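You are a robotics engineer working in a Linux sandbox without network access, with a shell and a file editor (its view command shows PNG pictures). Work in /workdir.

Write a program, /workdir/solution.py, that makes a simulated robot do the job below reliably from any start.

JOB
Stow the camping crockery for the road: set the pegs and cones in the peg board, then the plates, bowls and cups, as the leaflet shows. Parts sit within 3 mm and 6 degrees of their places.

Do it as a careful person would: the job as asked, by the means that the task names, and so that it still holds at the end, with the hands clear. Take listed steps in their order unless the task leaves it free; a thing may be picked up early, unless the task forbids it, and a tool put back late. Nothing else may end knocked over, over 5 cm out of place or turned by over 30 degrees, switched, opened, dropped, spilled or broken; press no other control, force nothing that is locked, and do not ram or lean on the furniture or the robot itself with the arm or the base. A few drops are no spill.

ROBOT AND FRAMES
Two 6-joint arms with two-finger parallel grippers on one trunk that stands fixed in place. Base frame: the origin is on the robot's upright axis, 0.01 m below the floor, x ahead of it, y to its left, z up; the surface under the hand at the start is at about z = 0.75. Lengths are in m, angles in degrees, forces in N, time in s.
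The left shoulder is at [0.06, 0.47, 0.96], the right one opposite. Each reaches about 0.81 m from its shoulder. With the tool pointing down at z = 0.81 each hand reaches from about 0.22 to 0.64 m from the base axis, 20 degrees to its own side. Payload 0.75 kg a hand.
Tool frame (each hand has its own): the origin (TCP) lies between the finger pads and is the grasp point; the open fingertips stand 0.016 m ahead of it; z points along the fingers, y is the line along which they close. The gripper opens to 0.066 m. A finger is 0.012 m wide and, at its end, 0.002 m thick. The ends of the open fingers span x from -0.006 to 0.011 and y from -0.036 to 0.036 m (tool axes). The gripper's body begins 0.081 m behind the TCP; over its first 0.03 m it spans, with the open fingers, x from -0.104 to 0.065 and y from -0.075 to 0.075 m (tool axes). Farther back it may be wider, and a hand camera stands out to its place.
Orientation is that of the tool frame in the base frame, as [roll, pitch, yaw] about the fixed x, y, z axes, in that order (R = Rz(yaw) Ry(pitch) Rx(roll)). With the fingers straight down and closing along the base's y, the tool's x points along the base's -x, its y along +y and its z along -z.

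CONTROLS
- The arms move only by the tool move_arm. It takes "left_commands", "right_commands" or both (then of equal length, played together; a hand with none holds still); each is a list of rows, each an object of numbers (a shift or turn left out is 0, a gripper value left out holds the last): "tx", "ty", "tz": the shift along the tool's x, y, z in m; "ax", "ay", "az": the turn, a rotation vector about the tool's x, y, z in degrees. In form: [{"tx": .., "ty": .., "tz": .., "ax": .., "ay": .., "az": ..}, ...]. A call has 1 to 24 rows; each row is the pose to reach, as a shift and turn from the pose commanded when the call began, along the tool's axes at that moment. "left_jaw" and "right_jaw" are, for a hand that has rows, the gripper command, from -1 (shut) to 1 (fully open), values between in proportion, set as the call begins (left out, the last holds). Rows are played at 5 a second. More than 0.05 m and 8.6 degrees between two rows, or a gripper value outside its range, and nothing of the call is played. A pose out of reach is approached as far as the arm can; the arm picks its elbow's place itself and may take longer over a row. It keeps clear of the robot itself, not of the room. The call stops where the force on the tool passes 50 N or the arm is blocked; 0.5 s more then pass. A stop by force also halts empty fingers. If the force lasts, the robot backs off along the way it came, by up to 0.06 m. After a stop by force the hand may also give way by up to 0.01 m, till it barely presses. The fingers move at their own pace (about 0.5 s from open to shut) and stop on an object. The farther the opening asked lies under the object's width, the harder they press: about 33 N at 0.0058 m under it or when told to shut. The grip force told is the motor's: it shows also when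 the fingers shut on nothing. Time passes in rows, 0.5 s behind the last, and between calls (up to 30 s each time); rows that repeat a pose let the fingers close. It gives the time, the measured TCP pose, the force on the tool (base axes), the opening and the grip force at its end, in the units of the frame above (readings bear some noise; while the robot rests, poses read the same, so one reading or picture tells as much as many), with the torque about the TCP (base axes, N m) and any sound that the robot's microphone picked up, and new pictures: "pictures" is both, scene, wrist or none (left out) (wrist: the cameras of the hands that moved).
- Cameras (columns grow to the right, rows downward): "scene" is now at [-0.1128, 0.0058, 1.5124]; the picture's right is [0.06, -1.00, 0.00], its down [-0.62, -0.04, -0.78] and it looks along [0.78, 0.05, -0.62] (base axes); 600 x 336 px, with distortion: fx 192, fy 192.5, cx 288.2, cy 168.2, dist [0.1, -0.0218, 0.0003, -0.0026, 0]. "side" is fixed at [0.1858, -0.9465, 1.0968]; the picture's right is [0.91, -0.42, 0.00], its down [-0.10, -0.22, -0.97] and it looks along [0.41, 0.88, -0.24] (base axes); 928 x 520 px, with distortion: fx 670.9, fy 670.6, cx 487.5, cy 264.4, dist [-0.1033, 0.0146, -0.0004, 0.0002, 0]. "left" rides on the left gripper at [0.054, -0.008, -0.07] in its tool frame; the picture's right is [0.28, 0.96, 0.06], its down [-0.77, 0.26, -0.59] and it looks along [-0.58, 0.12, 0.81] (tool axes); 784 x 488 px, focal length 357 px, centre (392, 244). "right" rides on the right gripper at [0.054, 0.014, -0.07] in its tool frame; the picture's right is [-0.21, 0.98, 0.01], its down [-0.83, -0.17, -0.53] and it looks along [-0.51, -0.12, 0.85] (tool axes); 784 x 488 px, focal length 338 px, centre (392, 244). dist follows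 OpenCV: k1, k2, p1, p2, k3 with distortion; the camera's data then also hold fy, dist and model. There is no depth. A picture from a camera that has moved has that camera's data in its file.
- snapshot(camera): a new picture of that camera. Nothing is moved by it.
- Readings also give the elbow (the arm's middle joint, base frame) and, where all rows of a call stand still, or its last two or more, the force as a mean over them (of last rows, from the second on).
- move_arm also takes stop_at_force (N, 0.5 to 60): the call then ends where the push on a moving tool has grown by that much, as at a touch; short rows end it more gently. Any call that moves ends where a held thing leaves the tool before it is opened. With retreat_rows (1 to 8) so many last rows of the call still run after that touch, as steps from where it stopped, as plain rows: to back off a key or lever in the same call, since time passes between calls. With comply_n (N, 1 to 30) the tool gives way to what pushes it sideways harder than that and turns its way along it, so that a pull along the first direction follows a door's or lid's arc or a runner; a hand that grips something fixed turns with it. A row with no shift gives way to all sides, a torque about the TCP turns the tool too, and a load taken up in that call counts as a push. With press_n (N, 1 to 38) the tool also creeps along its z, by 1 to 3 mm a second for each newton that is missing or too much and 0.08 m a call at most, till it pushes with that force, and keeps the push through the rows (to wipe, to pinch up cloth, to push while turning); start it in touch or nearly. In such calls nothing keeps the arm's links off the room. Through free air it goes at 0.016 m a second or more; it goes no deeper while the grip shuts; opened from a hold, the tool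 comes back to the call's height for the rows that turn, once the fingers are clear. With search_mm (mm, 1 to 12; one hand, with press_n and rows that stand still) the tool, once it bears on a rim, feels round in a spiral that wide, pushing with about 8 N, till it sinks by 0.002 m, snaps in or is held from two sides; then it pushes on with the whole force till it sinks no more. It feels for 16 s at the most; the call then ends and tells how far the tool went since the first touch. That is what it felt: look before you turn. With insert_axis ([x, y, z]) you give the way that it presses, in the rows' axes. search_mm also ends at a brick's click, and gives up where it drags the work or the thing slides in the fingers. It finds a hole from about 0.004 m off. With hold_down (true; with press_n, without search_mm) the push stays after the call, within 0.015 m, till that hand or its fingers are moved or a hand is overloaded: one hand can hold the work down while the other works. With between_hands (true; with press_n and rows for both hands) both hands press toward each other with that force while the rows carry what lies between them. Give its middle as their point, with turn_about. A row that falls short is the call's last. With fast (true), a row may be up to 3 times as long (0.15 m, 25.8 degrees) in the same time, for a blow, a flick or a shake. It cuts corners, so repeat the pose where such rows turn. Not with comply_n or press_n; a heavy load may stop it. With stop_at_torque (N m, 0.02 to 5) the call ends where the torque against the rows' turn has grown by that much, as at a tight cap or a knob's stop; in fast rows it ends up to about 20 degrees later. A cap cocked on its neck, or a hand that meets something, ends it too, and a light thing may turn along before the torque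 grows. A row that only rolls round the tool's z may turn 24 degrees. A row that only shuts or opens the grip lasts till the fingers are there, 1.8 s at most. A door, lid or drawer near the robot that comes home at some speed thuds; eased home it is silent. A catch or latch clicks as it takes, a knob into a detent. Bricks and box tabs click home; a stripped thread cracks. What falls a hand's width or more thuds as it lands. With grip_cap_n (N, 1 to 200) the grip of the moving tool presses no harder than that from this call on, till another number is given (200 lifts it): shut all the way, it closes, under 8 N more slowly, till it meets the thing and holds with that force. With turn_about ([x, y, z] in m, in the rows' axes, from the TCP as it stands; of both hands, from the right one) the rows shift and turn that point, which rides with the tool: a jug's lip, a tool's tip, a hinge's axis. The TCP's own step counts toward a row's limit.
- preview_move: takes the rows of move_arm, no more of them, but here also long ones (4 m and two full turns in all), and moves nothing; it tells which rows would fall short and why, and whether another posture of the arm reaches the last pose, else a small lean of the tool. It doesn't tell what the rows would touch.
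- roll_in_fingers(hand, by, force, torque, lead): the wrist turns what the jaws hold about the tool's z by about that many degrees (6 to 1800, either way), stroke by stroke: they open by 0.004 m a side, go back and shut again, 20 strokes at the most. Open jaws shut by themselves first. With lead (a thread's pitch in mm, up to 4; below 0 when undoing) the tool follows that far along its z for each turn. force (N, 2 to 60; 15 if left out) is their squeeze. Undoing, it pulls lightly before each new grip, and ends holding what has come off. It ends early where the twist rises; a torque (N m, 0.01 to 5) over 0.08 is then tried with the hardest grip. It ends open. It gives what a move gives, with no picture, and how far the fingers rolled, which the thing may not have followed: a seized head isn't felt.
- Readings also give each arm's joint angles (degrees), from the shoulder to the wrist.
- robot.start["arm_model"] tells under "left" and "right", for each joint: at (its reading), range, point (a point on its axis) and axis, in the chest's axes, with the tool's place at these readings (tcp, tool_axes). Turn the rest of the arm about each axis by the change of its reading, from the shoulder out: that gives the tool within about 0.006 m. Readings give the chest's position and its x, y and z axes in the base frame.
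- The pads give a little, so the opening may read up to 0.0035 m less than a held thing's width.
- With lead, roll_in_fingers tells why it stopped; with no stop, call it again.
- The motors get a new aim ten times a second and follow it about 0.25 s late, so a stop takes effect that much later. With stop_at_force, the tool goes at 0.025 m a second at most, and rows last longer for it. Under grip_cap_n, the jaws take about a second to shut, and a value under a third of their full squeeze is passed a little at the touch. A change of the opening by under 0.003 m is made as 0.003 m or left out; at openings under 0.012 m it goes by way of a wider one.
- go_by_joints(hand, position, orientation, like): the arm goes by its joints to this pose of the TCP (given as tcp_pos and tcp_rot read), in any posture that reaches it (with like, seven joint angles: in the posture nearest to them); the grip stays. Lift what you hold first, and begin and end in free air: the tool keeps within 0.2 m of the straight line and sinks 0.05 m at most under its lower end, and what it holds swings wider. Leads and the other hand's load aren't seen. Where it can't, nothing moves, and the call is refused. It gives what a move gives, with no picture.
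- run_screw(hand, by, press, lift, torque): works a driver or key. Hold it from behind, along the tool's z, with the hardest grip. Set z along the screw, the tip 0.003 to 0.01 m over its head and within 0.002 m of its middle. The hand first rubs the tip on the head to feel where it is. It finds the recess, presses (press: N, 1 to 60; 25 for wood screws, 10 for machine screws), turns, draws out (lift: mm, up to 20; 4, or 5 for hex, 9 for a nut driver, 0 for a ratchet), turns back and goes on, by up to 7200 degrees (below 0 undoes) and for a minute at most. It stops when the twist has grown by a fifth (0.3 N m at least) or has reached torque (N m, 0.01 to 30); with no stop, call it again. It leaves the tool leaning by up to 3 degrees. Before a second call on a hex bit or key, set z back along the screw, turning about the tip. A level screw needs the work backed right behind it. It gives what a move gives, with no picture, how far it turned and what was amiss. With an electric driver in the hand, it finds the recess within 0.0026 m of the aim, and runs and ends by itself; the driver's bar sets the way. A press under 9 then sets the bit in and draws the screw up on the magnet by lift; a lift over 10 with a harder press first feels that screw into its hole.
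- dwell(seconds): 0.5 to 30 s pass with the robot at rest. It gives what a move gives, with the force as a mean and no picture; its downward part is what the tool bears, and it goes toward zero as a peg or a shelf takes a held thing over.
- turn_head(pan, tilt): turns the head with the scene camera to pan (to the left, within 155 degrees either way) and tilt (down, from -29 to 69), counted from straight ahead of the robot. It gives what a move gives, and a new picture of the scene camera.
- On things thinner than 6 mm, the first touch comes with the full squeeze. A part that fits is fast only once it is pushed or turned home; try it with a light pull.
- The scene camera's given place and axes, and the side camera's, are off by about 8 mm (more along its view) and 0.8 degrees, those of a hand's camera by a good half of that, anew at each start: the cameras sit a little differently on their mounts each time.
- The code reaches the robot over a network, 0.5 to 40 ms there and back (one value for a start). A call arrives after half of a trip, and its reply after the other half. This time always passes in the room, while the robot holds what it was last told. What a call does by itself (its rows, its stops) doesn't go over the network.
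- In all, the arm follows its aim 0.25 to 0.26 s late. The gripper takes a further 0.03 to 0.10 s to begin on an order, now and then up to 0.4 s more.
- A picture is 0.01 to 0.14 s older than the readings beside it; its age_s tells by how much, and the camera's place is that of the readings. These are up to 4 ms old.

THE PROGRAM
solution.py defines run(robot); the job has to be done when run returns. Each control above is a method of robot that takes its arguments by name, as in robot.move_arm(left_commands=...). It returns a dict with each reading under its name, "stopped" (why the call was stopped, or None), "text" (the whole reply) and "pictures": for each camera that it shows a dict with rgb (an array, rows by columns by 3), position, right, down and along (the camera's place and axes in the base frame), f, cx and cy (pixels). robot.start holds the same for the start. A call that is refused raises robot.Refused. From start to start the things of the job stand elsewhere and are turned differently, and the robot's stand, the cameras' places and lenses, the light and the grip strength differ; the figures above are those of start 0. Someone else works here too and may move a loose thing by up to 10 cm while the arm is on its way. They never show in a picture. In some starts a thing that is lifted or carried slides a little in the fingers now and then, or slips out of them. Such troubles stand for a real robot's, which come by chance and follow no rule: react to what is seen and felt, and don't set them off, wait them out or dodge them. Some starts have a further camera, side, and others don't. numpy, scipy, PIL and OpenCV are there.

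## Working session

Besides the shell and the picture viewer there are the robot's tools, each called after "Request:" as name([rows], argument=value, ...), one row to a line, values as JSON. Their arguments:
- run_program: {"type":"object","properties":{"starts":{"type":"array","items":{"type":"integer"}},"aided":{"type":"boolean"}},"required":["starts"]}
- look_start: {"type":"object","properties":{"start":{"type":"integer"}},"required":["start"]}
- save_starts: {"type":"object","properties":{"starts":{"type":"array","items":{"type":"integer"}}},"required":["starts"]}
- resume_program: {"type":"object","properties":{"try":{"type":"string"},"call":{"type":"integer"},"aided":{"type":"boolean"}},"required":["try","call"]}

Start 0 reads:
time_s: 0.0
left_tcp_pos: [0.3418, 0.0877, 1.0328]
left_tcp_rot: [179.1, -0.5, 179.8]
left_wrist_force: [0.7, 0.7, 0.0]
left_moment: [-0.01, 0.0, 0.03]
left_finger_gap: 0.066
left_gripper_force: 0.0
left_joint angles: [53.6, 24.7, 0.0, 60.6, 0.0, 95.8, 53.4]
left_elbow: [0.166, 0.3249, 1.2079]
right_tcp_pos: [0.3194, -0.1487, 1.0125]
right_tcp_rot: [-179.3, -0.7, -179.8]
right_wrist_force: [0.2, 0.4, 0.2]
right_moment: [0.05, -0.01, 0.0]
right_finger_gap: 0.066
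right_gripper_force: 0.2
right_joint angles: [51.0, 11.4, 0.0, 84.3, 0.1, 85.3, 50.8]
right_elbow: [0.1339, -0.3779, 1.2419]
chest position: [0.0001, 0.0001, 0.9599]
chest axes: [[1.0, 0.0, 0.0], [0.0, 1.0, 0.0], [0.0, 0.0, 1.0]]
head pan, tilt: [3.5, 38.3]
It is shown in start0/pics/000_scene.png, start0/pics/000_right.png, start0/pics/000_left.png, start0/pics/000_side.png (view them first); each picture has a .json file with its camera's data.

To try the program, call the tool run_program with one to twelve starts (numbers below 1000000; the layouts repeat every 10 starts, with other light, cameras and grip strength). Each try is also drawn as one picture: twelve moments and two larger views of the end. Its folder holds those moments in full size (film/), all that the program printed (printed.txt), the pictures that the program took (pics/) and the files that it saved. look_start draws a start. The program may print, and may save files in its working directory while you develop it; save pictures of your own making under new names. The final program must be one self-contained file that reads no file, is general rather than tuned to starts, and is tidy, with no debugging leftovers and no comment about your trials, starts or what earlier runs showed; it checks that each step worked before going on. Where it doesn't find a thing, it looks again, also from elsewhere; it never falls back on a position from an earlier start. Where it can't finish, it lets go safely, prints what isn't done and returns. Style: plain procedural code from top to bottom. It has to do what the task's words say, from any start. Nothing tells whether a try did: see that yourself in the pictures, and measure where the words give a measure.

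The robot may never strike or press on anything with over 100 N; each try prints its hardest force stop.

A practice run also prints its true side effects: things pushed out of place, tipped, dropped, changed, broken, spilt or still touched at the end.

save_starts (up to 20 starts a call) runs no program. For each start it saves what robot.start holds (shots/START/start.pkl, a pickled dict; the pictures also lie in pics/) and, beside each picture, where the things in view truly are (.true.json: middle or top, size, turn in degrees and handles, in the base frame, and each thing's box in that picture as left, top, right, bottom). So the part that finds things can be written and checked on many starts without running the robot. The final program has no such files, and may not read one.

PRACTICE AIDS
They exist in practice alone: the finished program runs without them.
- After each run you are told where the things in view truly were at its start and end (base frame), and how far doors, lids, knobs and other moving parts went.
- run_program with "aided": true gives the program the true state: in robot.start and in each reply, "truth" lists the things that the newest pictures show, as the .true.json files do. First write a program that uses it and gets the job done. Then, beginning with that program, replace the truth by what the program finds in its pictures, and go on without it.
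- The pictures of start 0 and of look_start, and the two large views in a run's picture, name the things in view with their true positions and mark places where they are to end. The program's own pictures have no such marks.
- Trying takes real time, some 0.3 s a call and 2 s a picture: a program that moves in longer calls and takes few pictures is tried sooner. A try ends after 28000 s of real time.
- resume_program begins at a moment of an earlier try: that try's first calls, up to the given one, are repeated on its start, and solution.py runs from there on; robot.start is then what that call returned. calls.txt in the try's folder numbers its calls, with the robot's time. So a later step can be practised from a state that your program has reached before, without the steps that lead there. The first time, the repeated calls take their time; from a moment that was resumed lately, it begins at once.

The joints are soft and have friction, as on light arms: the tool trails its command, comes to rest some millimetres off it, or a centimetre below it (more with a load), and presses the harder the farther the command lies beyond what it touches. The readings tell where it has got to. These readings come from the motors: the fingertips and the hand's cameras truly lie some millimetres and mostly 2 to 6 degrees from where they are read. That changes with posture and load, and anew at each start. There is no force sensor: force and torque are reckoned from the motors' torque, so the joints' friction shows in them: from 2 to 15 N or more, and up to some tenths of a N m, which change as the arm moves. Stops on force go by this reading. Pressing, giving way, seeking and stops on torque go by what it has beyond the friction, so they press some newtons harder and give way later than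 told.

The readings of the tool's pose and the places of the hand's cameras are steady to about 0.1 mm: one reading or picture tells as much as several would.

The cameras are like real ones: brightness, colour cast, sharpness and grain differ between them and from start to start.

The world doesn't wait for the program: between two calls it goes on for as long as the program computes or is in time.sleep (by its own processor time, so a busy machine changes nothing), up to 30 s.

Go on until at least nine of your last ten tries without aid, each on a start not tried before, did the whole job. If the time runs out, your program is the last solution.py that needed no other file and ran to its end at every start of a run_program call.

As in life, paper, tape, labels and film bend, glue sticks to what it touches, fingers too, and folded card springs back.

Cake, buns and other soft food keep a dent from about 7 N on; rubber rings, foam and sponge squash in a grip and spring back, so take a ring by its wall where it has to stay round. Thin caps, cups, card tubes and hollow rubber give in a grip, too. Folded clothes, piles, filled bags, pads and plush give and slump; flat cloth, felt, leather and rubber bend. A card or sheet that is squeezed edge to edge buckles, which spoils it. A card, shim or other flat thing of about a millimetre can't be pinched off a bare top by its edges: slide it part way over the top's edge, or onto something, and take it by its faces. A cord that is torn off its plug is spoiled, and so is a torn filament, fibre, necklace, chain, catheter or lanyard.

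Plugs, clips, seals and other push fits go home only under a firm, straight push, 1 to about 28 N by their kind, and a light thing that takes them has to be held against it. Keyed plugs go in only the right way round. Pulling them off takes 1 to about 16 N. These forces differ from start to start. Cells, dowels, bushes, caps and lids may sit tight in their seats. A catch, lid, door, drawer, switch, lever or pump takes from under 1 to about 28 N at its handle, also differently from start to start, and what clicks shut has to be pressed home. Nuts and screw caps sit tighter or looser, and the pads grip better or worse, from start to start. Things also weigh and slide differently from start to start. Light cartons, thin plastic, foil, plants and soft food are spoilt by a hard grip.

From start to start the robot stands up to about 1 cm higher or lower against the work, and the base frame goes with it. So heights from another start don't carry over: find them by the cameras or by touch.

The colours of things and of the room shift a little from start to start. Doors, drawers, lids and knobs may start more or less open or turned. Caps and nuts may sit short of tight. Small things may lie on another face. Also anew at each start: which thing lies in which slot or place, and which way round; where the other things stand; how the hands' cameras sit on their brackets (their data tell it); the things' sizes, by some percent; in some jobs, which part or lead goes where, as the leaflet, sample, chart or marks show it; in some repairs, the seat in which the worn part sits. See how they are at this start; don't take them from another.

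```bash
cd /workdir; ls -laR . | head -50; cat start0/pics/*.json; nproc; free -g; python3 -c "import cv2, scipy, numpy; print(cv2.__version__, scipy.__version__, numpy.__version__)"
```

```text
.:
total 16
drwxr-xr-x  4 agent agent 4096 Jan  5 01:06 .
drwxr-xr-x 22 root  root  4096 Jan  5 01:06 ..
drwxr-xr-x  2 agent agent 4096 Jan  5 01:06 pics
drwxr-xr-x  3 agent agent 4096 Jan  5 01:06 start0

./pics:
total 8
drwxr-xr-x 2 agent agent 4096 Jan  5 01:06 .
drwxr-xr-x 4 agent agent 4096 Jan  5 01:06 ..

./start0:
total 12
drwxr-xr-x 3 agent agent 4096 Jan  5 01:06 .
drwxr-xr-x 4 agent agent 4096 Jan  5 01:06 ..
drwxr-xr-x 2 agent agent 4096 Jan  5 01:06 pics

./start0/pics:
total 2196
drwxr-xr-x 2 agent agent   4096 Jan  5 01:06 .
drwxr-xr-x 3 agent agent   4096 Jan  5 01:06 ..
-rw-r--r-- 1 agent agent    198 Jan  1  1970 000_left.json
-rw-r--r-- 1 agent agent 571845 Jan  1  1970 000_left.png
-rw-r--r-- 1 agent agent    201 Jan  1  1970 000_right.json
-rw-r--r-- 1 agent agent 594058 Jan  1  1970 000_right.png
-rw-r--r-- 1 agent agent    275 Jan  1  1970 000_scene.json
-rw-r--r-- 1 agent agent 328243 Jan  1  1970 000_scene.png
-rw-r--r-- 1 agent agent    278 Jan  1  1970 000_side.json
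-rw-r--r-- 1 agent agent 718826 Jan  1  1970 000_side.png
{"position": [0.2894, 0.0783, 1.1024], "right": [-0.2763, 0.9601, -0.0429], "down": [0.7741, 0.2488, 0.5822], "along": [0.5696, 0.1277, -0.812], "f": 356.7, "cx": 392.0, "cy": 244.0, "age_s": 0.037}{"position": [0.2659, -0.1338, 1.0823], "right": [0.2084, 0.9778, -0.0236], "down": [0.8392, -0.1663, 0.5178], "along": [0.5022, -0.1277, -0.8552], "f": 338.2, "cx": 392.0, "cy": 244.0, "age_s": 0.023}{"position": [-0.1128, 0.0058, 1.5124], "right": [0.0618, -0.9981, 0.0], "down": [-0.6187, -0.0383, -0.7847], "along": [0.7832, 0.0485, -0.6199], "f": 192.0, "cx": 288.2, "cy": 168.2, "fy": 192.5, "dist": [0.1, -0.0218, 0.0003, -0.0026, 0], "model": "radial", "age_s": 0.035}{"position": [0.1858, -0.9465, 1.0968], "right": [0.9052, -0.4249, 0.0], "down": [-0.1011, -0.2153, -0.9713], "along": [0.4127, 0.8792, -0.2378], "f": 670.9, "cx": 487.5, "cy": 264.4, "fy": 670.6, "dist": [-0.1033, 0.0146, -0.0004, 0.0002, 0], "model": "radial", "age_s": 0.078}2
               total        used        free      shared  buff/cache   available
Mem:               3           0           3           0           0           3
Swap:              0           0           0
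4.12.0 1.16.1 2.3.5
```

View /workdir/start0/pics/000_scene.png

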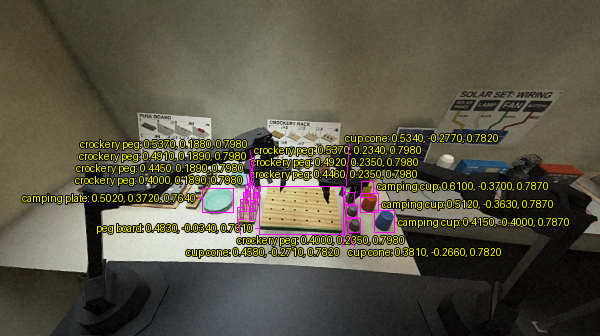

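View /workdir/start0/pics/000_right.png

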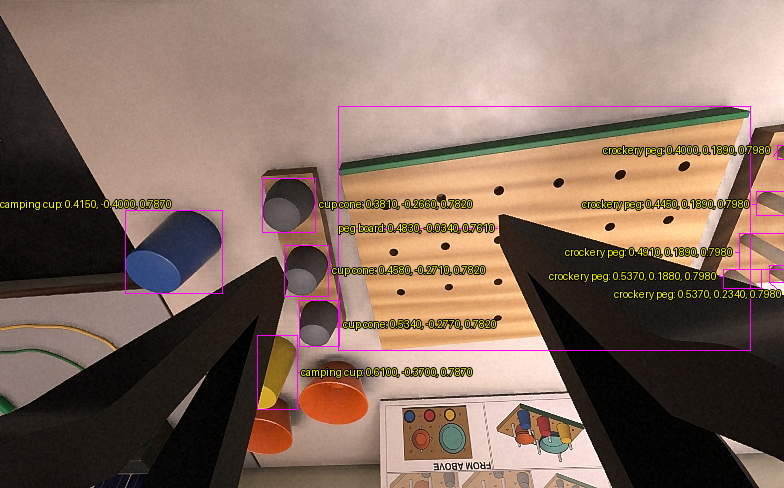

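View /workdir/start0/pics/000_left.png

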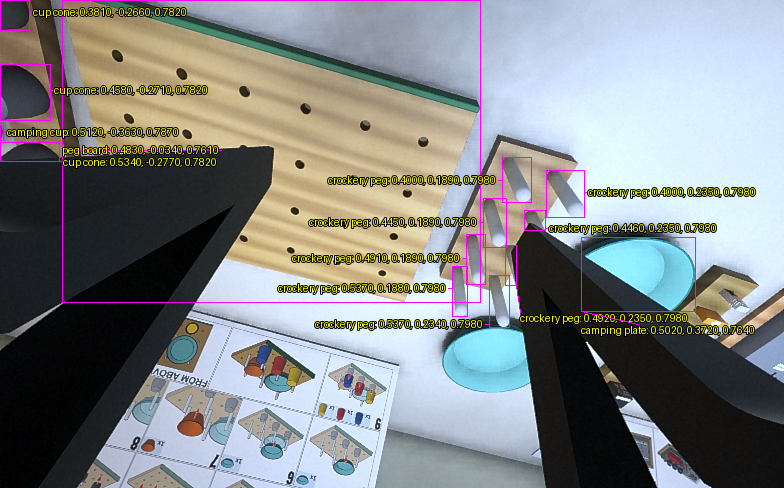

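View /workdir/start0/pics/000_side.png

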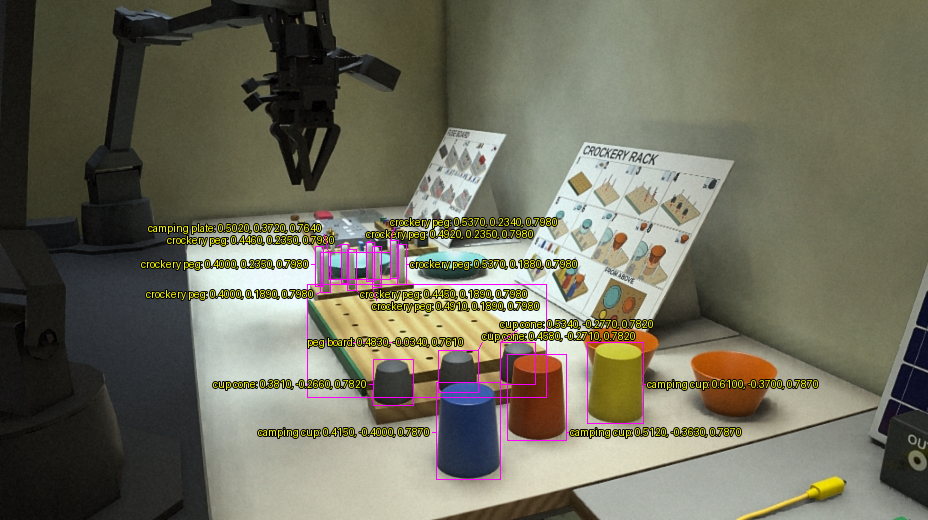

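Request:
save_starts(starts=[0,1,2,3,4,5,6,7,8,9,10,11,12,13,14,15,16,17,18,19])

```text
shots/0: start.pkl, pics/000_scene.true.json, pics/000_right.true.json, pics/000_left.true.json, pics/000_side.true.json
shots/1: start.pkl, 
shots/2: start.pkl, 
shots/3: start.pkl, pics/000_scene.true.json, pics/000_right.true.json, pics/000_left.true.json, pics/000_side.true.json
shots/4: start.pkl, pics/000_scene.true.json, pics/000_right.true.json, pics/000_left.true.json, pics/000_side.true.json
shots/5: start.pkl, pics/000_scene.true.json, pics/000_right.true.json, pics/000_left.true.json, pics/000_side.true.json
shots/6: start.pkl, pics/000_scene.true.json, pics/000_right.true.json, pics/000_left.true.json, pics/000_side.true.json
shots/7: start.pkl, 
shots/8: start.pkl, pics/000_scene.true.json, pics/000_right.true.json, pics/000_left.true.json, pics/000_side.true.json
shots/9: start.pkl, 
shots/10: start.pkl, pics/000_scene.true.json, pics/000_right.true.json, pics/000_left.true.json, pics/000_side.true.json
shots/11: start.pkl, 
shots/12: start.pkl, 
shots/13: start.pkl, pics/000_scene.true.json, pics/000_right.true.json, pics/000_left.true.json, pics/000_side.true.json
shots/14: start.pkl, pics/000_scene.true.json, pics/000_right.true.json, pics/000_left.true.json, pics/000_side.true.json
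shots/15: start.pkl, pics/000_scene.true.json, pics/000_right.true.json, pics/000_left.true.json, pics/000_side.true.json
shots/16: start.pkl, pics/000_scene.true.json, pics/000_right.true.json, pics/000_left.true.json, pics/000_side.true.json
shots/17: start.pkl, 
shots/18: start.pkl, pics/000_scene.true.json, pics/000_right.true.json, pics/000_left.true.json, pics/000_side.true.json
shots/19: start.pkl, 
```

```bash
cd /workdir; ls shots/0/pics shots/1/pics shots/1 shots/2/pics; for c in scene side left right; do echo == $c; cat shots/0/pics/000_$c.true.json; echo; done; python3 -c "
import pickle
d=pickle.load(open('shots/0/start.pkl','rb'))
for k,v in d.items():
    if k!='pictures': print(k,':',v)
    else:
        for c,p in v.items(): print(c,{a:(b if a!='rgb' else b.shape) for a,b in p.items()})
d=pickle.load(open('shots/1/start.pkl','rb'))
for k,v in d.items():
    if k!='pictures': print(k,':',v)
    else:
        for c,p in v.items(): print(c,{a:(b if a!='rgb' else b.shape) for a,b in p.items()})
"
```

```text
shots/0/pics:
000_left.json
000_left.png
000_left.true.json
000_right.json
000_right.png
000_right.true.json
000_scene.json
000_scene.png
000_scene.true.json
000_side.json
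000_side.png
000_side.true.json

shots/1:
pics
start.pkl

shots/1/pics:
000_left.json
000_left.png
000_right.json
000_right.png
000_scene.json
000_scene.png
000_side.json
000_side.png

shots/2/pics:
000_left.json
000_left.png
000_right.json
000_right.png
000_scene.json
000_scene.png
000_side.json
000_side.png
== scene
{"time_s": 0.0, "things": [{"name": "peg board", "centre": [0.483, -0.034, 0.761], "size": [0.357, 0.251, 0.023], "yaw": -90.0, "tilt": 0, "foot_top_z": [0.75, 0.773], "box": [259, 186, 343, 234]}, {"name": "crockery peg", "centre": [0.4, 0.235, 0.798], "size": [0.013, 0.013, 0.086], "yaw": -90.0, "tilt": 0, "foot_top_z": [0.755, 0.84], "box": [237, 207, 243, 219]}, {"name": "crockery peg", "centre": [0.4, 0.189, 0.798], "size": [0.013, 0.013, 0.086], "yaw": -90.0, "tilt": 0, "foot_top_z": [0.755, 0.84], "box": [249, 208, 253, 220]}, {"name": "crockery peg", "centre": [0.446, 0.235, 0.798], "size": [0.013, 0.013, 0.086], "yaw": -90.0, "tilt": 0, "foot_top_z": [0.755, 0.84], "box": [240, 199, 246, 211]}, {"name": "crockery peg", "centre": [0.445, 0.189, 0.798], "size": [0.013, 0.013, 0.086], "yaw": -90.0, "tilt": 0, "foot_top_z": [0.755, 0.84], "box": [250, 200, 255, 211]}, {"name": "crockery peg", "centre": [0.492, 0.235, 0.798], "size": [0.013, 0.013, 0.086], "yaw": -90.0, "tilt": 0, "foot_top_z": [0.755, 0.84], "box": [243, 192, 247, 203]}, {"name": "crockery peg", "centre": [0.491, 0.189, 0.798], "size": [0.013, 0.013, 0.086], "yaw": -90.0, "tilt": 0, "foot_top_z": [0.755, 0.84], "box": [253, 192, 257, 204]}, {"name": "crockery peg", "centre": [0.537, 0.234, 0.798], "size": [0.013, 0.013, 0.086], "yaw": -90.0, "tilt": 0, "foot_top_z": [0.755, 0.84], "box": [245, 185, 250, 196]}, {"name": "crockery peg", "centre": [0.537, 0.188, 0.798], "size": [0.013, 0.013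, 0.086], "yaw": -90.0, "tilt": 0, "foot_top_z": [0.755, 0.84], "box": [254, 187, 258, 197]}, {"name": "cup cone", "centre": [0.381, -0.266, 0.782], "size": [0.045, 0.045, 0.055], "yaw": -94.0, "tilt": 0, "foot_top_z": [0.755, 0.81], "box": [348, 218, 360, 232]}, {"name": "camping cup", "centre": [0.61, -0.37, 0.787], "size": [0.063, 0.063, 0.074], "yaw": -87.0, "tilt": 180, "foot_top_z": [0.75, 0.823], "box": [361, 181, 373, 197]}, {"name": "cup cone", "centre": [0.458, -0.271, 0.782], "size": [0.045, 0.045, 0.055], "yaw": -94.0, "tilt": 0, "foot_top_z": [0.755, 0.81], "box": [346, 205, 357, 217]}, {"name": "camping cup", "centre": [0.512, -0.363, 0.787], "size": [0.063, 0.063, 0.074], "yaw": -95.0, "tilt": 180, "foot_top_z": [0.75, 0.823], "box": [360, 193, 378, 212]}, {"name": "cup cone", "centre": [0.534, -0.277, 0.782], "size": [0.045, 0.045, 0.055], "yaw": -94.0, "tilt": 0, "foot_top_z": [0.755, 0.81], "box": [345, 192, 354, 204]}, {"name": "camping cup", "centre": [0.415, -0.4, 0.787], "size": [0.063, 0.063, 0.074], "yaw": -59.0, "tilt": 180, "foot_top_z": [0.75, 0.823], "box": [374, 210, 394, 232]}, {"name": "camping plate", "centre": [0.502, 0.372, 0.764], "size": [0.143, 0.143, 0.028], "yaw": -92.0, "tilt": 0, "foot_top_z": [0.75, 0.778], "box": [202, 188, 233, 212]}]}
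== side
{"time_s": 0.0, "things": [{"name": "peg board", "centre": [0.483, -0.034, 0.761], "size": [0.357, 0.251, 0.023], "yaw": -90.0, "tilt": 0, "foot_top_z": [0.75, 0.773], "box": [307, 284, 546, 397]}, {"name": "crockery peg", "centre": [0.4, 0.235, 0.798], "size": [0.013, 0.013, 0.086], "yaw": -90.0, "tilt": 0, "foot_top_z": [0.755, 0.84], "box": [315, 246, 323, 286]}, {"name": "crockery peg", "centre": [0.4, 0.189, 0.798], "size": [0.013, 0.013, 0.086], "yaw": -90.0, "tilt": 0, "foot_top_z": [0.755, 0.84], "box": [320, 252, 330, 292]}, {"name": "crockery peg", "centre": [0.446, 0.235, 0.798], "size": [0.013, 0.013, 0.086], "yaw": -90.0, "tilt": 0, "foot_top_z": [0.755, 0.84], "box": [341, 244, 348, 283]}, {"name": "crockery peg", "centre": [0.445, 0.189, 0.798], "size": [0.013, 0.013, 0.086], "yaw": -90.0, "tilt": 0, "foot_top_z": [0.755, 0.84], "box": [347, 249, 356, 290]}, {"name": "crockery peg", "centre": [0.492, 0.235, 0.798], "size": [0.013, 0.013, 0.086], "yaw": -90.0, "tilt": 0, "foot_top_z": [0.755, 0.84], "box": [366, 242, 374, 281]}, {"name": "crockery peg", "centre": [0.491, 0.189, 0.798], "size": [0.013, 0.013, 0.086], "yaw": -90.0, "tilt": 0, "foot_top_z": [0.755, 0.84], "box": [372, 246, 381, 287]}, {"name": "crockery peg", "centre": [0.537, 0.234, 0.798], "size": [0.013, 0.013, 0.086], "yaw": -90.0, "tilt": 0, "foot_top_z": [0.755, 0.84], "box": [390, 240, 398, 278]}, {"name": "crockery peg", "centre": [0.537, 0.188, 0.798], "size": [0.013, 0.013, 0.086], "yaw": -90.0, "tilt": 0, "foot_top_z": [0.755, 0.84], "box": [397, 244, 406, 284]}, {"name": "cup cone", "centre": [0.381, -0.266, 0.782], "size": [0.045, 0.045, 0.055], "yaw": -94.0, "tilt": 0, "foot_top_z": [0.755, 0.81], "box": [373, 359, 413, 405]}, {"name": "camping cup", "centre": [0.61, -0.37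, 0.787], "size": [0.063, 0.063, 0.074], "yaw": -87.0, "tilt": 180, "foot_top_z": [0.75, 0.823], "box": [587, 342, 643, 423]}, {"name": "cup cone", "centre": [0.458, -0.271, 0.782], "size": [0.045, 0.045, 0.055], "yaw": -94.0, "tilt": 0, "foot_top_z": [0.755, 0.81], "box": [438, 350, 478, 392]}, {"name": "camping cup", "centre": [0.512, -0.363, 0.787], "size": [0.063, 0.063, 0.074], "yaw": -95.0, "tilt": 180, "foot_top_z": [0.75, 0.823], "box": [507, 354, 566, 440]}, {"name": "cup cone", "centre": [0.534, -0.277, 0.782], "size": [0.045, 0.045, 0.055], "yaw": -94.0, "tilt": 0, "foot_top_z": [0.755, 0.81], "box": [500, 342, 535, 384]}, {"name": "camping cup", "centre": [0.415, -0.4, 0.787], "size": [0.063, 0.063, 0.074], "yaw": -59.0, "tilt": 180, "foot_top_z": [0.75, 0.823], "box": [436, 382, 500, 479]}, {"name": "camping plate", "centre": [0.502, 0.372, 0.764], "size": [0.143, 0.143, 0.028], "yaw": -92.0, "tilt": 0, "foot_top_z": [0.75, 0.778], "box": [328, 252, 390, 279]}]}
== left
{"time_s": 0.0, "things": [{"name": "peg board", "centre": [0.483, -0.034, 0.761], "size": [0.357, 0.251, 0.023], "yaw": -90.0, "tilt": 0, "foot_top_z": [0.75, 0.773], "box": [62, 0, 480, 302]}, {"name": "crockery peg", "centre": [0.4, 0.235, 0.798], "size": [0.013, 0.013, 0.086], "yaw": -90.0, "tilt": 0, "foot_top_z": [0.755, 0.84], "box": [546, 170, 584, 217]}, {"name": "crockery peg", "centre": [0.4, 0.189, 0.798], "size": [0.013, 0.013, 0.086], "yaw": -90.0, "tilt": 0, "foot_top_z": [0.755, 0.84], "box": [502, 157, 531, 202]}, {"name": "crockery peg", "centre": [0.446, 0.235, 0.798], "size": [0.013, 0.013, 0.086], "yaw": -90.0, "tilt": 0, "foot_top_z": [0.755, 0.84], "box": [524, 210, 545, 230]}, {"name": "crockery peg", "centre": [0.445, 0.189, 0.798], "size": [0.013, 0.013, 0.086], "yaw":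 -90.0, "tilt": 0, "foot_top_z": [0.755, 0.84], "box": [483, 198, 506, 247]}, {"name": "crockery peg", "centre": [0.492, 0.235, 0.798], "size": [0.013, 0.013, 0.086], "yaw": -90.0, "tilt": 0, "foot_top_z": [0.755, 0.84], "box": [505, 245, 516, 285]}, {"name": "crockery peg", "centre": [0.491, 0.189, 0.798], "size": [0.013, 0.013, 0.086], "yaw": -90.0, "tilt": 0, "foot_top_z": [0.755, 0.84], "box": [466, 234, 485, 284]}, {"name": "crockery peg", "centre": [0.537, 0.234, 0.798], "size": [0.013, 0.013, 0.086], "yaw": -90.0, "tilt": 0, "foot_top_z": [0.755, 0.84], "box": [489, 275, 509, 327]}, {"name": "crockery peg", "centre": [0.537, 0.188, 0.798], "size": [0.013, 0.013, 0.086], "yaw": -90.0, "tilt": 0, "foot_top_z": [0.755, 0.84], "box": [452, 266, 467, 316]}, {"name": "cup cone", "centre": [0.381, -0.266, 0.782], "size": [0.045, 0.045, 0.055], "yaw": -94.0, "tilt": 0, "foot_top_z": [0.755, 0.81], "box": [0, 0, 29, 30]}, {"name": "camping cup", "centre": [0.61, -0.37, 0.787], "size": [0.063, 0.063, 0.074], "yaw": -87.0, "tilt": 180, "foot_top_z": [0.75, 0.823]}, {"name": "cup cone", "centre": [0.458, -0.271, 0.782], "size": [0.045, 0.045, 0.055], "yaw": -94.0, "tilt": 0, "foot_top_z": [0.755, 0.81], "box": [0, 64, 50, 120]}, {"name": "camping cup", "centre": [0.512, -0.363, 0.787], "size": [0.063, 0.063, 0.074], "yaw": -95.0, "tilt": 180, "foot_top_z": [0.75, 0.823], "box": [0, 123, 3, 140]}, {"name": "cup cone", "centre": [0.534, -0.277, 0.782], "size": [0.045, 0.045, 0.055], "yaw": -94.0, "tilt": 0, "foot_top_z": [0.755, 0.81], "box": [0, 142, 59, 161]}, {"name": "camping cup", "centre": [0.415, -0.4, 0.787], "size": [0.063, 0.063, 0.074], "yaw": -59.0, "tilt": 180, "foot_top_z": [0.75, 0.823]}, {"name": "camping plate", "centre": [0.502, 0.372, 0.764], "size": [0.143,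 0.143, 0.028], "yaw": -92.0, "tilt": 0, "foot_top_z": [0.75, 0.778], "box": [581, 237, 695, 311]}]}
== right
{"time_s": 0.0, "things": [{"name": "peg board", "centre": [0.483, -0.034, 0.761], "size": [0.357, 0.251, 0.023], "yaw": -90.0, "tilt": 0, "foot_top_z": [0.75, 0.773], "box": [338, 106, 750, 350]}, {"name": "crockery peg", "centre": [0.4, 0.235, 0.798], "size": [0.013, 0.013, 0.086], "yaw": -90.0, "tilt": 0, "foot_top_z": [0.755, 0.84]}, {"name": "crockery peg", "centre": [0.4, 0.189, 0.798], "size": [0.013, 0.013, 0.086], "yaw": -90.0, "tilt": 0, "foot_top_z": [0.755, 0.84], "box": [777, 145, 784, 159]}, {"name": "crockery peg", "centre": [0.446, 0.235, 0.798], "size": [0.013, 0.013, 0.086], "yaw": -90.0, "tilt": 0, "foot_top_z": [0.755, 0.84]}, {"name": "crockery peg", "centre": [0.445, 0.189, 0.798], "size": [0.013, 0.013, 0.086], "yaw": -90.0, "tilt": 0, "foot_top_z": [0.755, 0.84], "box": [756, 191, 784, 215]}, {"name": "crockery peg", "centre": [0.492, 0.235, 0.798], "size": [0.013, 0.013, 0.086], "yaw": -90.0, "tilt": 0, "foot_top_z": [0.755, 0.84]}, {"name": "crockery peg", "centre": [0.491, 0.189, 0.798], "size": [0.013, 0.013, 0.086], "yaw": -90.0, "tilt": 0, "foot_top_z": [0.755, 0.84], "box": [739, 233, 784, 269]}, {"name": "crockery peg", "centre": [0.537, 0.234, 0.798], "size": [0.013, 0.013, 0.086], "yaw": -90.0, "tilt": 0, "foot_top_z": [0.755, 0.84], "box": [769, 265, 784, 282]}, {"name": "crockery peg", "centre": [0.537, 0.188, 0.798], "size": [0.013, 0.013, 0.086], "yaw": -90.0, "tilt": 0, "foot_top_z": [0.755, 0.84], "box": [723, 269, 761, 288]}, {"name": "cup cone", "centre": [0.381, -0.266, 0.782], "size": [0.045, 0.045, 0.055], "yaw": -94.0, "tilt": 0, "foot_top_z": [0.755, 0.81], "box": [262, 178, 315, 232]}, {"name": "camping cup", "centre":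 [0.61, -0.37, 0.787], "size": [0.063, 0.063, 0.074], "yaw": -87.0, "tilt": 180, "foot_top_z": [0.75, 0.823], "box": [257, 335, 297, 409]}, {"name": "cup cone", "centre": [0.458, -0.271, 0.782], "size": [0.045, 0.045, 0.055], "yaw": -94.0, "tilt": 0, "foot_top_z": [0.755, 0.81], "box": [284, 245, 328, 296]}, {"name": "camping cup", "centre": [0.512, -0.363, 0.787], "size": [0.063, 0.063, 0.074], "yaw": -95.0, "tilt": 180, "foot_top_z": [0.75, 0.823]}, {"name": "cup cone", "centre": [0.534, -0.277, 0.782], "size": [0.045, 0.045, 0.055], "yaw": -94.0, "tilt": 0, "foot_top_z": [0.755, 0.81], "box": [299, 300, 339, 346]}, {"name": "camping cup", "centre": [0.415, -0.4, 0.787], "size": [0.063, 0.063, 0.074], "yaw": -59.0, "tilt": 180, "foot_top_z": [0.75, 0.823], "box": [125, 210, 222, 293]}, {"name": "camping plate", "centre": [0.502, 0.372, 0.764], "size": [0.143, 0.143, 0.028], "yaw": -92.0, "tilt": 0, "foot_top_z": [0.75, 0.778]}]}
stopped : None
text : time_s: 0.0
left_tcp_pos: [0.3418, 0.0877, 1.0328]
left_tcp_rot: [179.1, -0.5, 179.8]
left_wrist_force: [0.7, 0.7, 0.0]
left_moment: [-0.01, 0.0, 0.03]
left_finger_gap: 0.066
left_gripper_force: 0.0
left_joint angles: [53.6, 24.7, 0.0, 60.6, 0.0, 95.8, 53.4]
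left_elbow: [0.166, 0.3249, 1.2079]
right_tcp_pos: [0.3194, -0.1487, 1.0125]
right_tcp_rot: [-179.3, -0.7, -179.8]
right_wrist_force: [0.2, 0.4, 0.2]
right_moment: [0.05, -0.01, 0.0]
right_finger_gap: 0.066
right_gripper_force: 0.2
right_joint angles: [51.0, 11.4, 0.0, 84.3, 0.1, 85.3, 50.8]
right_elbow: [0.1339, -0.3779, 1.2419]
chest position: [0.0001, 0.0001, 0.9599]
chest axes: [[1.0, 0.0, 0.0], [0.0, 1.0, 0.0], [0.0, 0.0, 1.0]]
head pan, tilt: [3.5, 38.3]
time_s : 0.0
left_tcp_pos : [0.3418, 0.0877, 1.0328]
left_tcp_rot : [179.1, -0.5, 179.8]
left_wrist_force : [0.7, 0.7, 0.0]
left_moment : [-0.01, 0.0, 0.03]
left_finger_gap : 0.066
left_gripper_force : 0.0
left_joint angles : [53.6, 24.7, 0.0, 60.6, 0.0, 95.8, 53.4]
left_elbow : [0.166, 0.3249, 1.2079]
right_tcp_pos : [0.3194, -0.1487, 1.0125]
right_tcp_rot : [-179.3, -0.7, -179.8]
right_wrist_force : [0.2, 0.4, 0.2]
right_moment : [0.05, -0.01, 0.0]
right_finger_gap : 0.066
right_gripper_force : 0.2
right_joint angles : [51.0, 11.4, 0.0, 84.3, 0.1, 85.3, 50.8]
right_elbow : [0.1339, -0.3779, 1.2419]
chest position : [0.0001, 0.0001, 0.9599]
chest axes : [[1.0, 0.0, 0.0], [0.0, 1.0, 0.0], [0.0, 0.0, 1.0]]
head pan, tilt : [3.5, 38.3]
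scene {'position': array([-0.1128,  0.0058,  1.5124]), 'right': array([ 0.0618, -0.9981,  0.    ]), 'down': array([-0.6187, -0.0383, -0.7847]), 'along': array([ 0.7832,  0.0485, -0.6199]), 'f': 192.0, 'cx': 288.2, 'cy': 168.2, 'fy': 192.5, 'dist': array([ 0.1   , -0.0218,  0.0003, -0.0026,  0.    ]), 'model': 'radial', 'age_s': 0.035, 'rgb': (336, 600, 3)}
right {'position': array([ 0.2659, -0.1338,  1.0823]), 'right': array([ 0.2084,  0.9778, -0.0236]), 'down': array([ 0.8392, -0.1663,  0.5178]), 'along': array([ 0.5022, -0.1277, -0.8552]), 'f': 338.2, 'cx': 392.0, 'cy': 244.0, 'age_s': 0.023, 'rgb': (488, 784, 3)}
left {'position': array([0.2894, 0.0783, 1.1024]), 'right': array([-0.2763,  0.9601, -0.0429]), 'down': array([0.7741, 0.2488, 0.5822]), 'along': array([ 0.5696,  0.1277, -0.812 ]), 'f': 356.7, 'cx': 392.0, 'cy': 244.0, 'age_s': 0.037, 'rgb': (488, 784, 3)}
side {'position': array([ 0.1858, -0.9465,  1.0968]), 'right': array([ 0.9052, -0.4249,  0.    ]), 'down': array([-0.1011, -0.2153, -0.9713]), 'along': array([ 0.4127,  0.8792, -0.2378]), 'f': 670.9, 'cx': 487.5, 'cy': 264.4, 'fy': 670.6, 'dist': array([-0.1033,  0.0146, -0.0004,  0.0002,  0.    ]), 'model': 'radial', 'age_s': 0.078, 'rgb': (520, 928, 3)}
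arm_model : {'left': {'at': [53.63, 24.72, 0.0, 60.55, -0.04, 95.78, 53.36], 'range': [[-175.0, 175.0], [-104.0, 70.0], [0.0, 0.0], [2.0, 178.0], [-175.0, 175.0], [-105.0, 126.0], [-175.0, 175.0]], 'point': [[0.06, 0.47, -0.048], [0.06, 0.47, 0.0], [0.06, 0.47, 0.0], [0.1665, 0.3254, 0.2476], [0.2847, 0.1649, 0.2641], [0.3438, 0.0847, 0.2723], [0.3427, 0.0863, 0.1676]], 'axis': [[0.0, 0.0, -1.0], [0.8052, 0.593, 0.0], [0.0, 0.0, 0.0], [0.8052, 0.593, 0.0], [-0.591, 0.8025, -0.0824], [0.8052, 0.5931, 0.0007], [0.0103, -0.0151, 0.9998]], 'slides': [False, False, False, False, False, False, False], 'tcp': [0.3418, 0.0877, 0.0726], 'tool_axes': [[-0.9999, 0.0038, 0.0096], [0.004, 0.9999, 0.0151], [-0.0095, 0.0151, -0.9998]]}, 'right': {'at': [51.02, 11.41, 0.0, 84.33, 0.12, 85.27, 50.77], 'range': [[-175.0, 175.0], [-104.0, 70.0], [0.0, 0.0], [2.0, 178.0], [-175.0, 175.0], [-105.0, 126.0], [-175.0, 175.0]], 'point': [[0.06, -0.47, -0.0481], [0.06, -0.47, 0.0], [0.06, -0.47, 0.0], [0.134, -0.3785, 0.2823], [0.2592, -0.2238, 0.2623], [0.3218, -0.1464, 0.2523], [0.3205, -0.1477, 0.1476]], 'axis': [[0.0, 0.0, 1.0], [-0.7774, 0.629, 0.0], [0.0, 0.0, 0.0], [-0.7774, 0.629, 0.0], [0.6258, 0.7735, -0.1], [-0.7773, 0.6292, 0.0021], [-0.0127, -0.0123, -0.9998]], 'slides': [False, False, False, False, False, False, False], 'tcp': [0.3193, -0.1489, 0.0526], 'tool_axes': [[-0.9999, -0.0034, 0.0119], [-0.0035, 0.9999, -0.0123], [-0.0119, -0.0123, -0.9999]]}}
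stopped : None
text : time_s: 0.0
left_tcp_pos: [0.3593, 0.672, 0.9673]
left_tcp_rot: [-179.1, -1.5, -179.9]
left_wrist_force: [-0.4, -0.3, -0.8]
left_moment: [0.0, -0.03, -0.04]
left_finger_gap: 0.066
left_gripper_force: 0.2
left_joint angles: [-33.9, 4.0, 0.0, 103.1, -0.1, 74.6, -33.8]
left_elbow: [0.127, 0.5151, 1.2551]
right_tcp_pos: [0.3571, -0.2172, 1.0653]
right_tcp_rot: [-179.3, -0.7, -179.8]
right_wrist_force: [0.4, 0.0, -0.2]
right_moment: [0.01, 0.06, -0.02]
right_finger_gap: 0.066
right_gripper_force: 0.0
right_joint angles: [40.5, 6.6, 0.0, 80.7, -0.1, 93.7, 40.2]
right_elbow: [0.1311, -0.4089, 1.251]
chest position: [-0.0001, 0.0, 0.9601]
chest axes: [[1.0, 0.0001, 0.0], [-0.0001, 1.0, 0.0], [0.0, 0.0, 1.0]]
head pan, tilt: [-12.0, 52.3]
time_s : 0.0
left_tcp_pos : [0.3593, 0.672, 0.9673]
left_tcp_rot : [-179.1, -1.5, -179.9]
left_wrist_force : [-0.4, -0.3, -0.8]
left_moment : [0.0, -0.03, -0.04]
left_finger_gap : 0.066
left_gripper_force : 0.2
left_joint angles : [-33.9, 4.0, 0.0, 103.1, -0.1, 74.6, -33.8]
left_elbow : [0.127, 0.5151, 1.2551]
right_tcp_pos : [0.3571, -0.2172, 1.0653]
right_tcp_rot : [-179.3, -0.7, -179.8]
right_wrist_force : [0.4, 0.0, -0.2]
right_moment : [0.01, 0.06, -0.02]
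right_finger_gap : 0.066
right_gripper_force : 0.0
right_joint angles : [40.5, 6.6, 0.0, 80.7, -0.1, 93.7, 40.2]
right_elbow : [0.1311, -0.4089, 1.251]
chest position : [-0.0001, 0.0, 0.9601]
chest axes : [[1.0, 0.0001, 0.0], [-0.0001, 1.0, 0.0], [0.0, 0.0, 1.0]]
head pan, tilt : [-12.0, 52.3]
scene {'position': array([-0.1276, -0.0169,  1.4908]), 'right': array([-0.2073, -0.9783,  0.    ]), 'down': array([-0.7739,  0.164 , -0.6117]), 'along': array([ 0.5984, -0.1268, -0.7911]), 'f': 226.4, 'cx': 300.1, 'cy': 168.9, 'fy': 225.7, 'dist': array([ 0.1   , -0.0249,  0.0003, -0.0012,  0.    ]), 'model': 'radial', 'age_s': 0.02, 'rgb': (336, 600, 3)}
right {'position': array([ 0.3078, -0.2032,  1.1326]), 'right': array([ 0.2236,  0.971 , -0.0852]), 'down': array([ 0.7942, -0.1308,  0.5935]), 'along': array([ 0.5651, -0.2003, -0.8004]), 'f': 364.1, 'cx': 392.0, 'cy': 244.0, 'age_s': 0.043, 'rgb': (488, 784, 3)}
left {'position': array([0.3154, 0.6572, 1.0367]), 'right': array([-0.3716,  0.9283, -0.0142]), 'down': array([0.7853, 0.3224, 0.5287]), 'along': array([ 0.4954,  0.1853, -0.8487]), 'f': 385.8, 'cx': 392.0, 'cy': 244.0, 'age_s': 0.036, 'rgb': (488, 784, 3)}
side {'position': array([ 0.1612, -0.9067,  1.1949]), 'right': array([ 0.8747, -0.4846,  0.    ]), 'down': array([-0.1825, -0.3295, -0.9264]), 'along': array([ 0.4489,  0.8103, -0.3766]), 'f': 644.6, 'cx': 454.6, 'cy': 261.9, 'fy': 644.0, 'dist': array([-0.1211,  0.0325, -0.0003,  0.0005,  0.    ]), 'model': 'radial', 'age_s': 0.077, 'rgb': (520, 928, 3)}
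arm_model : {'left': {'at': [-33.93, 3.98, 0.0, 103.1, -0.14, 74.65, -33.8], 'range': [[-175.0, 175.0], [-104.0, 70.0], [0.0, 0.0], [2.0, 178.0], [-175.0, 175.0], [-105.0, 126.0], [-175.0, 175.0]], 'point': [[0.06, 0.47, -0.0481], [0.06, 0.47, 0.0], [0.06, 0.47, 0.0], [0.1266, 0.5148, 0.2951], [0.2852, 0.6215, 0.2364], [0.3645, 0.6749, 0.207], [0.3617, 0.6733, 0.1023]], 'axis': [[0.0, 0.0, -1.0], [-0.5582, 0.8297, 0.0], [0.0, 0.0, 0.0], [-0.5582, 0.8297, 0.0], [-0.7931, -0.5336, 0.2937], [-0.5576, 0.8301, 0.0023], [0.0263, 0.0149, 0.9995]], 'slides': [False, False, False, False, False, False, False], 'tcp': [0.3593, 0.6719, 0.0074], 'tool_axes': [[-0.9997, -0.0021, 0.0256], [-0.0025, 0.9999, -0.0149], [-0.0255, -0.0149, -0.9996]]}, 'right': {'at': [40.46, 6.62, 0.0, 80.71, -0.07, 93.66, 40.24], 'range': [[-175.0, 175.0], [-104.0, 70.0], [0.0, 0.0], [2.0, 178.0], [-175.0, 175.0], [-105.0, 126.0], [-175.0, 175.0]], 'point': [[0.06, -0.47, -0.048], [0.06, -0.47, 0.0], [0.06, -0.47, 0.0], [0.1313, -0.4092, 0.2911], [0.2833, -0.2795, 0.3004], [0.3593, -0.2147, 0.3051], [0.358, -0.2159, 0.2004]], 'axis': [[0.0, 0.0, 1.0], [-0.649, 0.7608, 0.0], [0.0, 0.0, 0.0], [-0.649, 0.7608, 0.0], [0.76, 0.6483, 0.0466], [-0.6489, 0.7608, -0.0012], [-0.0123, -0.0121, -0.9999]], 'slides': [False, False, False, False, False, False, False], 'tcp': [0.3569, -0.2171, 0.1054], 'tool_axes': [[-0.9999, -0.0029, 0.0116], [-0.0031, 0.9999, -0.0121], [-0.0115, -0.0121, -0.9999]]}}
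```

```bash
cd /workdir; mkdir -p v; python3 -c "
import pickle, cv2, numpy as np
for grp in range(2):
  ims=[]
  for s in range(grp*10,grp*10+10):
    d=pickle.load(open(f'shots/{s}/start.pkl','rb'))
    print(s,d['left_tcp_pos'],d['left_tcp_rot'],d['right_tcp_pos'],d['right_tcp_rot'],d['head pan, tilt'],[(k,p['rgb'].shape,p['f']) for k,p in d['pictures'].items()], d['chest position'])
    im=d['pictures']['scene']['rgb'][:,:,::-1].copy()
    cv2.putText(im,str(s),(10,30),0,1,(255,255,255),2)
    ims.append(im)
  ims+= [ims[0]*0]*2
  cv2.imwrite(f'v/scenes{grp}.png',np.vstack([np.hstack(ims[i:i+3]) for i in range(0,12,3)]))
ims=[]
for s in range(10):
    d=pickle.load(open(f'shots/{s}/start.pkl','rb'))
    if 'side' in d['pictures']:
        im=d['pictures']['side']['rgb'][:,:,::-1].copy()
        cv2.putText(im,str(s),(10,30),0,1,(255,255,255),2)
        ims.append(im)
print(len(ims))
cv2.imwrite('v/sides0.png',np.vstack([np.hstack(ims[i:i+2]) for i in range(0,6,2)]))
cv2.imwrite('v/sides1.png',np.vstack([np.hstack(ims[i:i+2]) for i in range(6,10,2)]))
"
```

```text
0 [0.3418, 0.0877, 1.0328] [179.1, -0.5, 179.8] [0.3194, -0.1487, 1.0125] [-179.3, -0.7, -179.8] [3.5, 38.3] [('scene', (336, 600, 3), 192.0), ('right', (488, 784, 3), 338.2), ('left', (488, 784, 3), 356.7), ('side', (520, 928, 3), 670.9)] [0.0001, 0.0001, 0.9599]
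1 [0.3593, 0.672, 0.9673] [-179.1, -1.5, -179.9] [0.3571, -0.2172, 1.0653] [-179.3, -0.7, -179.8] [-12.0, 52.3] [('scene', (336, 600, 3), 226.4), ('right', (488, 784, 3), 364.1), ('left', (488, 784, 3), 385.8), ('side', (520, 928, 3), 644.6)] [-0.0001, 0.0, 0.9601]
2 [0.3461, 0.0654, 1.0351] [179.1, -0.6, 179.7] [0.363, -0.2048, 0.9789] [-179.3, -0.7, -179.9] [-11.5, 52.8] [('scene', (336, 600, 3), 268.7), ('right', (488, 784, 3), 414.3), ('left', (488, 784, 3), 411.8), ('side', (520, 928, 3), 644.7)] [0.0001, 0.0, 0.96]
3 [0.2707, 0.1004, 1.0701] [179.3, -0.4, 179.9] [0.3396, -0.0922, 1.0053] [-179.3, -0.5, -179.7] [7.6, 50.0] [('scene', (336, 600, 3), 251.1), ('right', (488, 784, 3), 351.9), ('left', (488, 784, 3), 354.5), ('side', (520, 928, 3), 651.1)] [0.0002, 0.0, 0.9601]
4 [0.3227, 0.1439, 1.0505] [179.3, -0.5, 179.8] [0.3604, -0.2094, 1.026] [-179.7, -0.6, -179.8] [15.9, 50.1] [('scene', (336, 600, 3), 238.4), ('right', (488, 784, 3), 382.7), ('left', (488, 784, 3), 334.5), ('side', (520, 928, 3), 642.8)] [0.0, -0.0001, 0.9599]
5 [0.33, 0.7115, 1.002] [-179.0, -1.2, -179.8] [0.3746, -0.1828, 0.9935] [-179.3, -0.7, -179.8] [-5.3, 48.3] [('scene', (336, 600, 3), 250.4), ('right', (488, 784, 3), 355.8), ('left', (488, 784, 3), 372.7), ('side', (520, 928, 3), 651.1)] [0.0001, 0.0002, 0.9598]
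6 [0.2789, 0.0724, 1.0656] [179.3, -0.5, 179.8] [0.3722, -0.1881, 1.001] [-179.4, -0.6, -179.8] [2.6, 54.4] [('scene', (336, 600, 3), 267.0), ('right', (488, 784, 3), 369.1), ('left', (488, 784, 3), 334.4), ('side', (520, 928, 3), 590.5)] [-0.0001, 0.0, 0.9599]
7 [0.3348, 0.1106, 1.0454] [179.3, -0.6, 179.7] [0.3948, -0.2357, 1.0305] [-179.4, -0.7, -179.8] [11.8, 59.2] [('scene', (336, 600, 3), 223.5), ('right', (488, 784, 3), 390.5), ('left', (488, 784, 3), 407.6), ('side', (520, 928, 3), 638.3)] [-0.0001, 0.0001, 0.9601]
8 [0.342, 0.083, 1.0111] [179.1, -0.8, 179.7] [0.3189, -0.1521, 1.036] [-179.3, -0.5, -179.7] [-14.3, 56.8] [('scene', (336, 600, 3), 227.1), ('right', (488, 784, 3), 406.9), ('left', (488, 784, 3), 361.6), ('side', (520, 928, 3), 632.0)] [-0.0001, -0.0001, 0.9599]
9 [0.3657, 0.663, 0.9699] [-178.9, -1.5, -179.9] [0.353, -0.2232, 1.068] [-179.4, -0.6, -179.9] [12.7, 56.7] [('scene', (336, 600, 3), 255.6), ('right', (488, 784, 3), 347.3), ('left', (488, 784, 3), 344.7), ('side', (520, 928, 3), 625.7)] [-0.0001, -0.0003, 0.96]
10 [0.3498, 0.6856, 0.9605] [-179.0, -1.3, -179.9] [0.3732, -0.1841, 1.0063] [-179.4, -0.8, -179.8] [-15.9, 54.0] [('scene', (336, 600, 3), 214.4), ('right', (488, 784, 3), 392.6), ('left', (488, 784, 3), 401.5), ('side', (520, 928, 3), 664.2)] [-0.0003, 0.0001, 0.9602]
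11 [0.2842, 0.0499, 1.0711] [179.2, -0.4, 179.7] [0.3564, -0.2181, 1.0669] [-179.3, -0.7, -179.8] [-17.4, 56.6] [('scene', (336, 600, 3), 239.1), ('right', (488, 784, 3), 352.5), ('left', (488, 784, 3), 392.4), ('side', (520, 928, 3), 626.2)] [0.0002, 0.0, 0.9601]
12 [0.3448, 0.0702, 0.9735] [179.1, -0.6, 179.7] [0.347, -0.2325, 1.0567] [-179.4, -0.7, -179.9] [0.0, 43.2] [('scene', (336, 600, 3), 246.2), ('right', (488, 784, 3), 350.2), ('left', (488, 784, 3), 347.0), ('side', (520, 928, 3), 651.1)] [-0.0001, -0.0001, 0.9599]
13 [0.3688, 0.1946, 0.9865] [179.5, -0.7, 179.9] [0.4143, -0.769, 0.9769] [179.4, -0.7, 179.8] [13.8, 52.9] [('scene', (336, 600, 3), 259.3), ('right', (488, 784, 3), 378.6), ('left', (488, 784, 3), 383.5), ('side', (520, 928, 3), 573.0)] [-0.0, 0.0, 0.96]
14 [0.2732, 0.0936, 1.0772] [179.1, -0.5, 179.8] [0.3087, -0.7327, 0.994] [178.9, -1.2, -180.0] [-13.8, 54.7] [('scene', (336, 600, 3), 212.1), ('right', (488, 784, 3), 410.5), ('left', (488, 784, 3), 361.6), ('side', (520, 928, 3), 545.2)] [0.0, 0.0, 0.96]
15 [0.2735, 0.0919, 1.0691] [179.2, -0.5, 179.8] [0.327, -0.1317, 1.0363] [-179.2, -0.5, -179.8] [-4.8, 53.4] [('scene', (336, 600, 3), 215.3), ('right', (488, 784, 3), 405.9), ('left', (488, 784, 3), 417.1), ('side', (520, 928, 3), 515.8)] [-0.0, -0.0001, 0.9599]
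16 [0.3362, 0.1043, 1.0008] [179.4, -0.6, 179.7] [0.4039, -0.2437, 1.0075] [-179.5, -0.6, -179.8] [-10.0, 44.5] [('scene', (336, 600, 3), 209.8), ('right', (488, 784, 3), 337.5), ('left', (488, 784, 3), 377.5), ('side', (520, 928, 3), 651.1)] [-0.0001, 0.0003, 0.96]
17 [0.3291, 0.1268, 0.9933] [179.4, -0.6, 179.8] [0.3231, -0.141, 1.0116] [-179.2, -0.5, -179.8] [14.7, 62.2] [('scene', (336, 600, 3), 219.9), ('right', (488, 784, 3), 368.6), ('left', (488, 784, 3), 411.5), ('side', (520, 928, 3), 651.0)] [0.0001, 0.0001, 0.9601]
18 [0.3428, 0.0792, 1.0351] [179.1, -0.8, 179.7] [0.3698, -0.1928, 1.0134] [-179.4, -0.6, -179.7] [12.3, 50.2] [('scene', (336, 600, 3), 259.2), ('right', (488, 784, 3), 406.0), ('left', (488, 784, 3), 352.9), ('side', (520, 928, 3), 638.3)] [0.0001, -0.0001, 0.96]
19 [0.3482, 0.0533, 1.0365] [179.2, -0.5, 179.7] [0.3642, -0.203, 0.9904] [-179.4, -0.6, -179.8] [9.5, 50.0] [('scene', (336, 600, 3), 223.3), ('right', (488, 784, 3), 357.4), ('left', (488, 784, 3), 388.5), ('side', (520, 928, 3), 578.8)] [0.0, -0.0001, 0.96]
10
```

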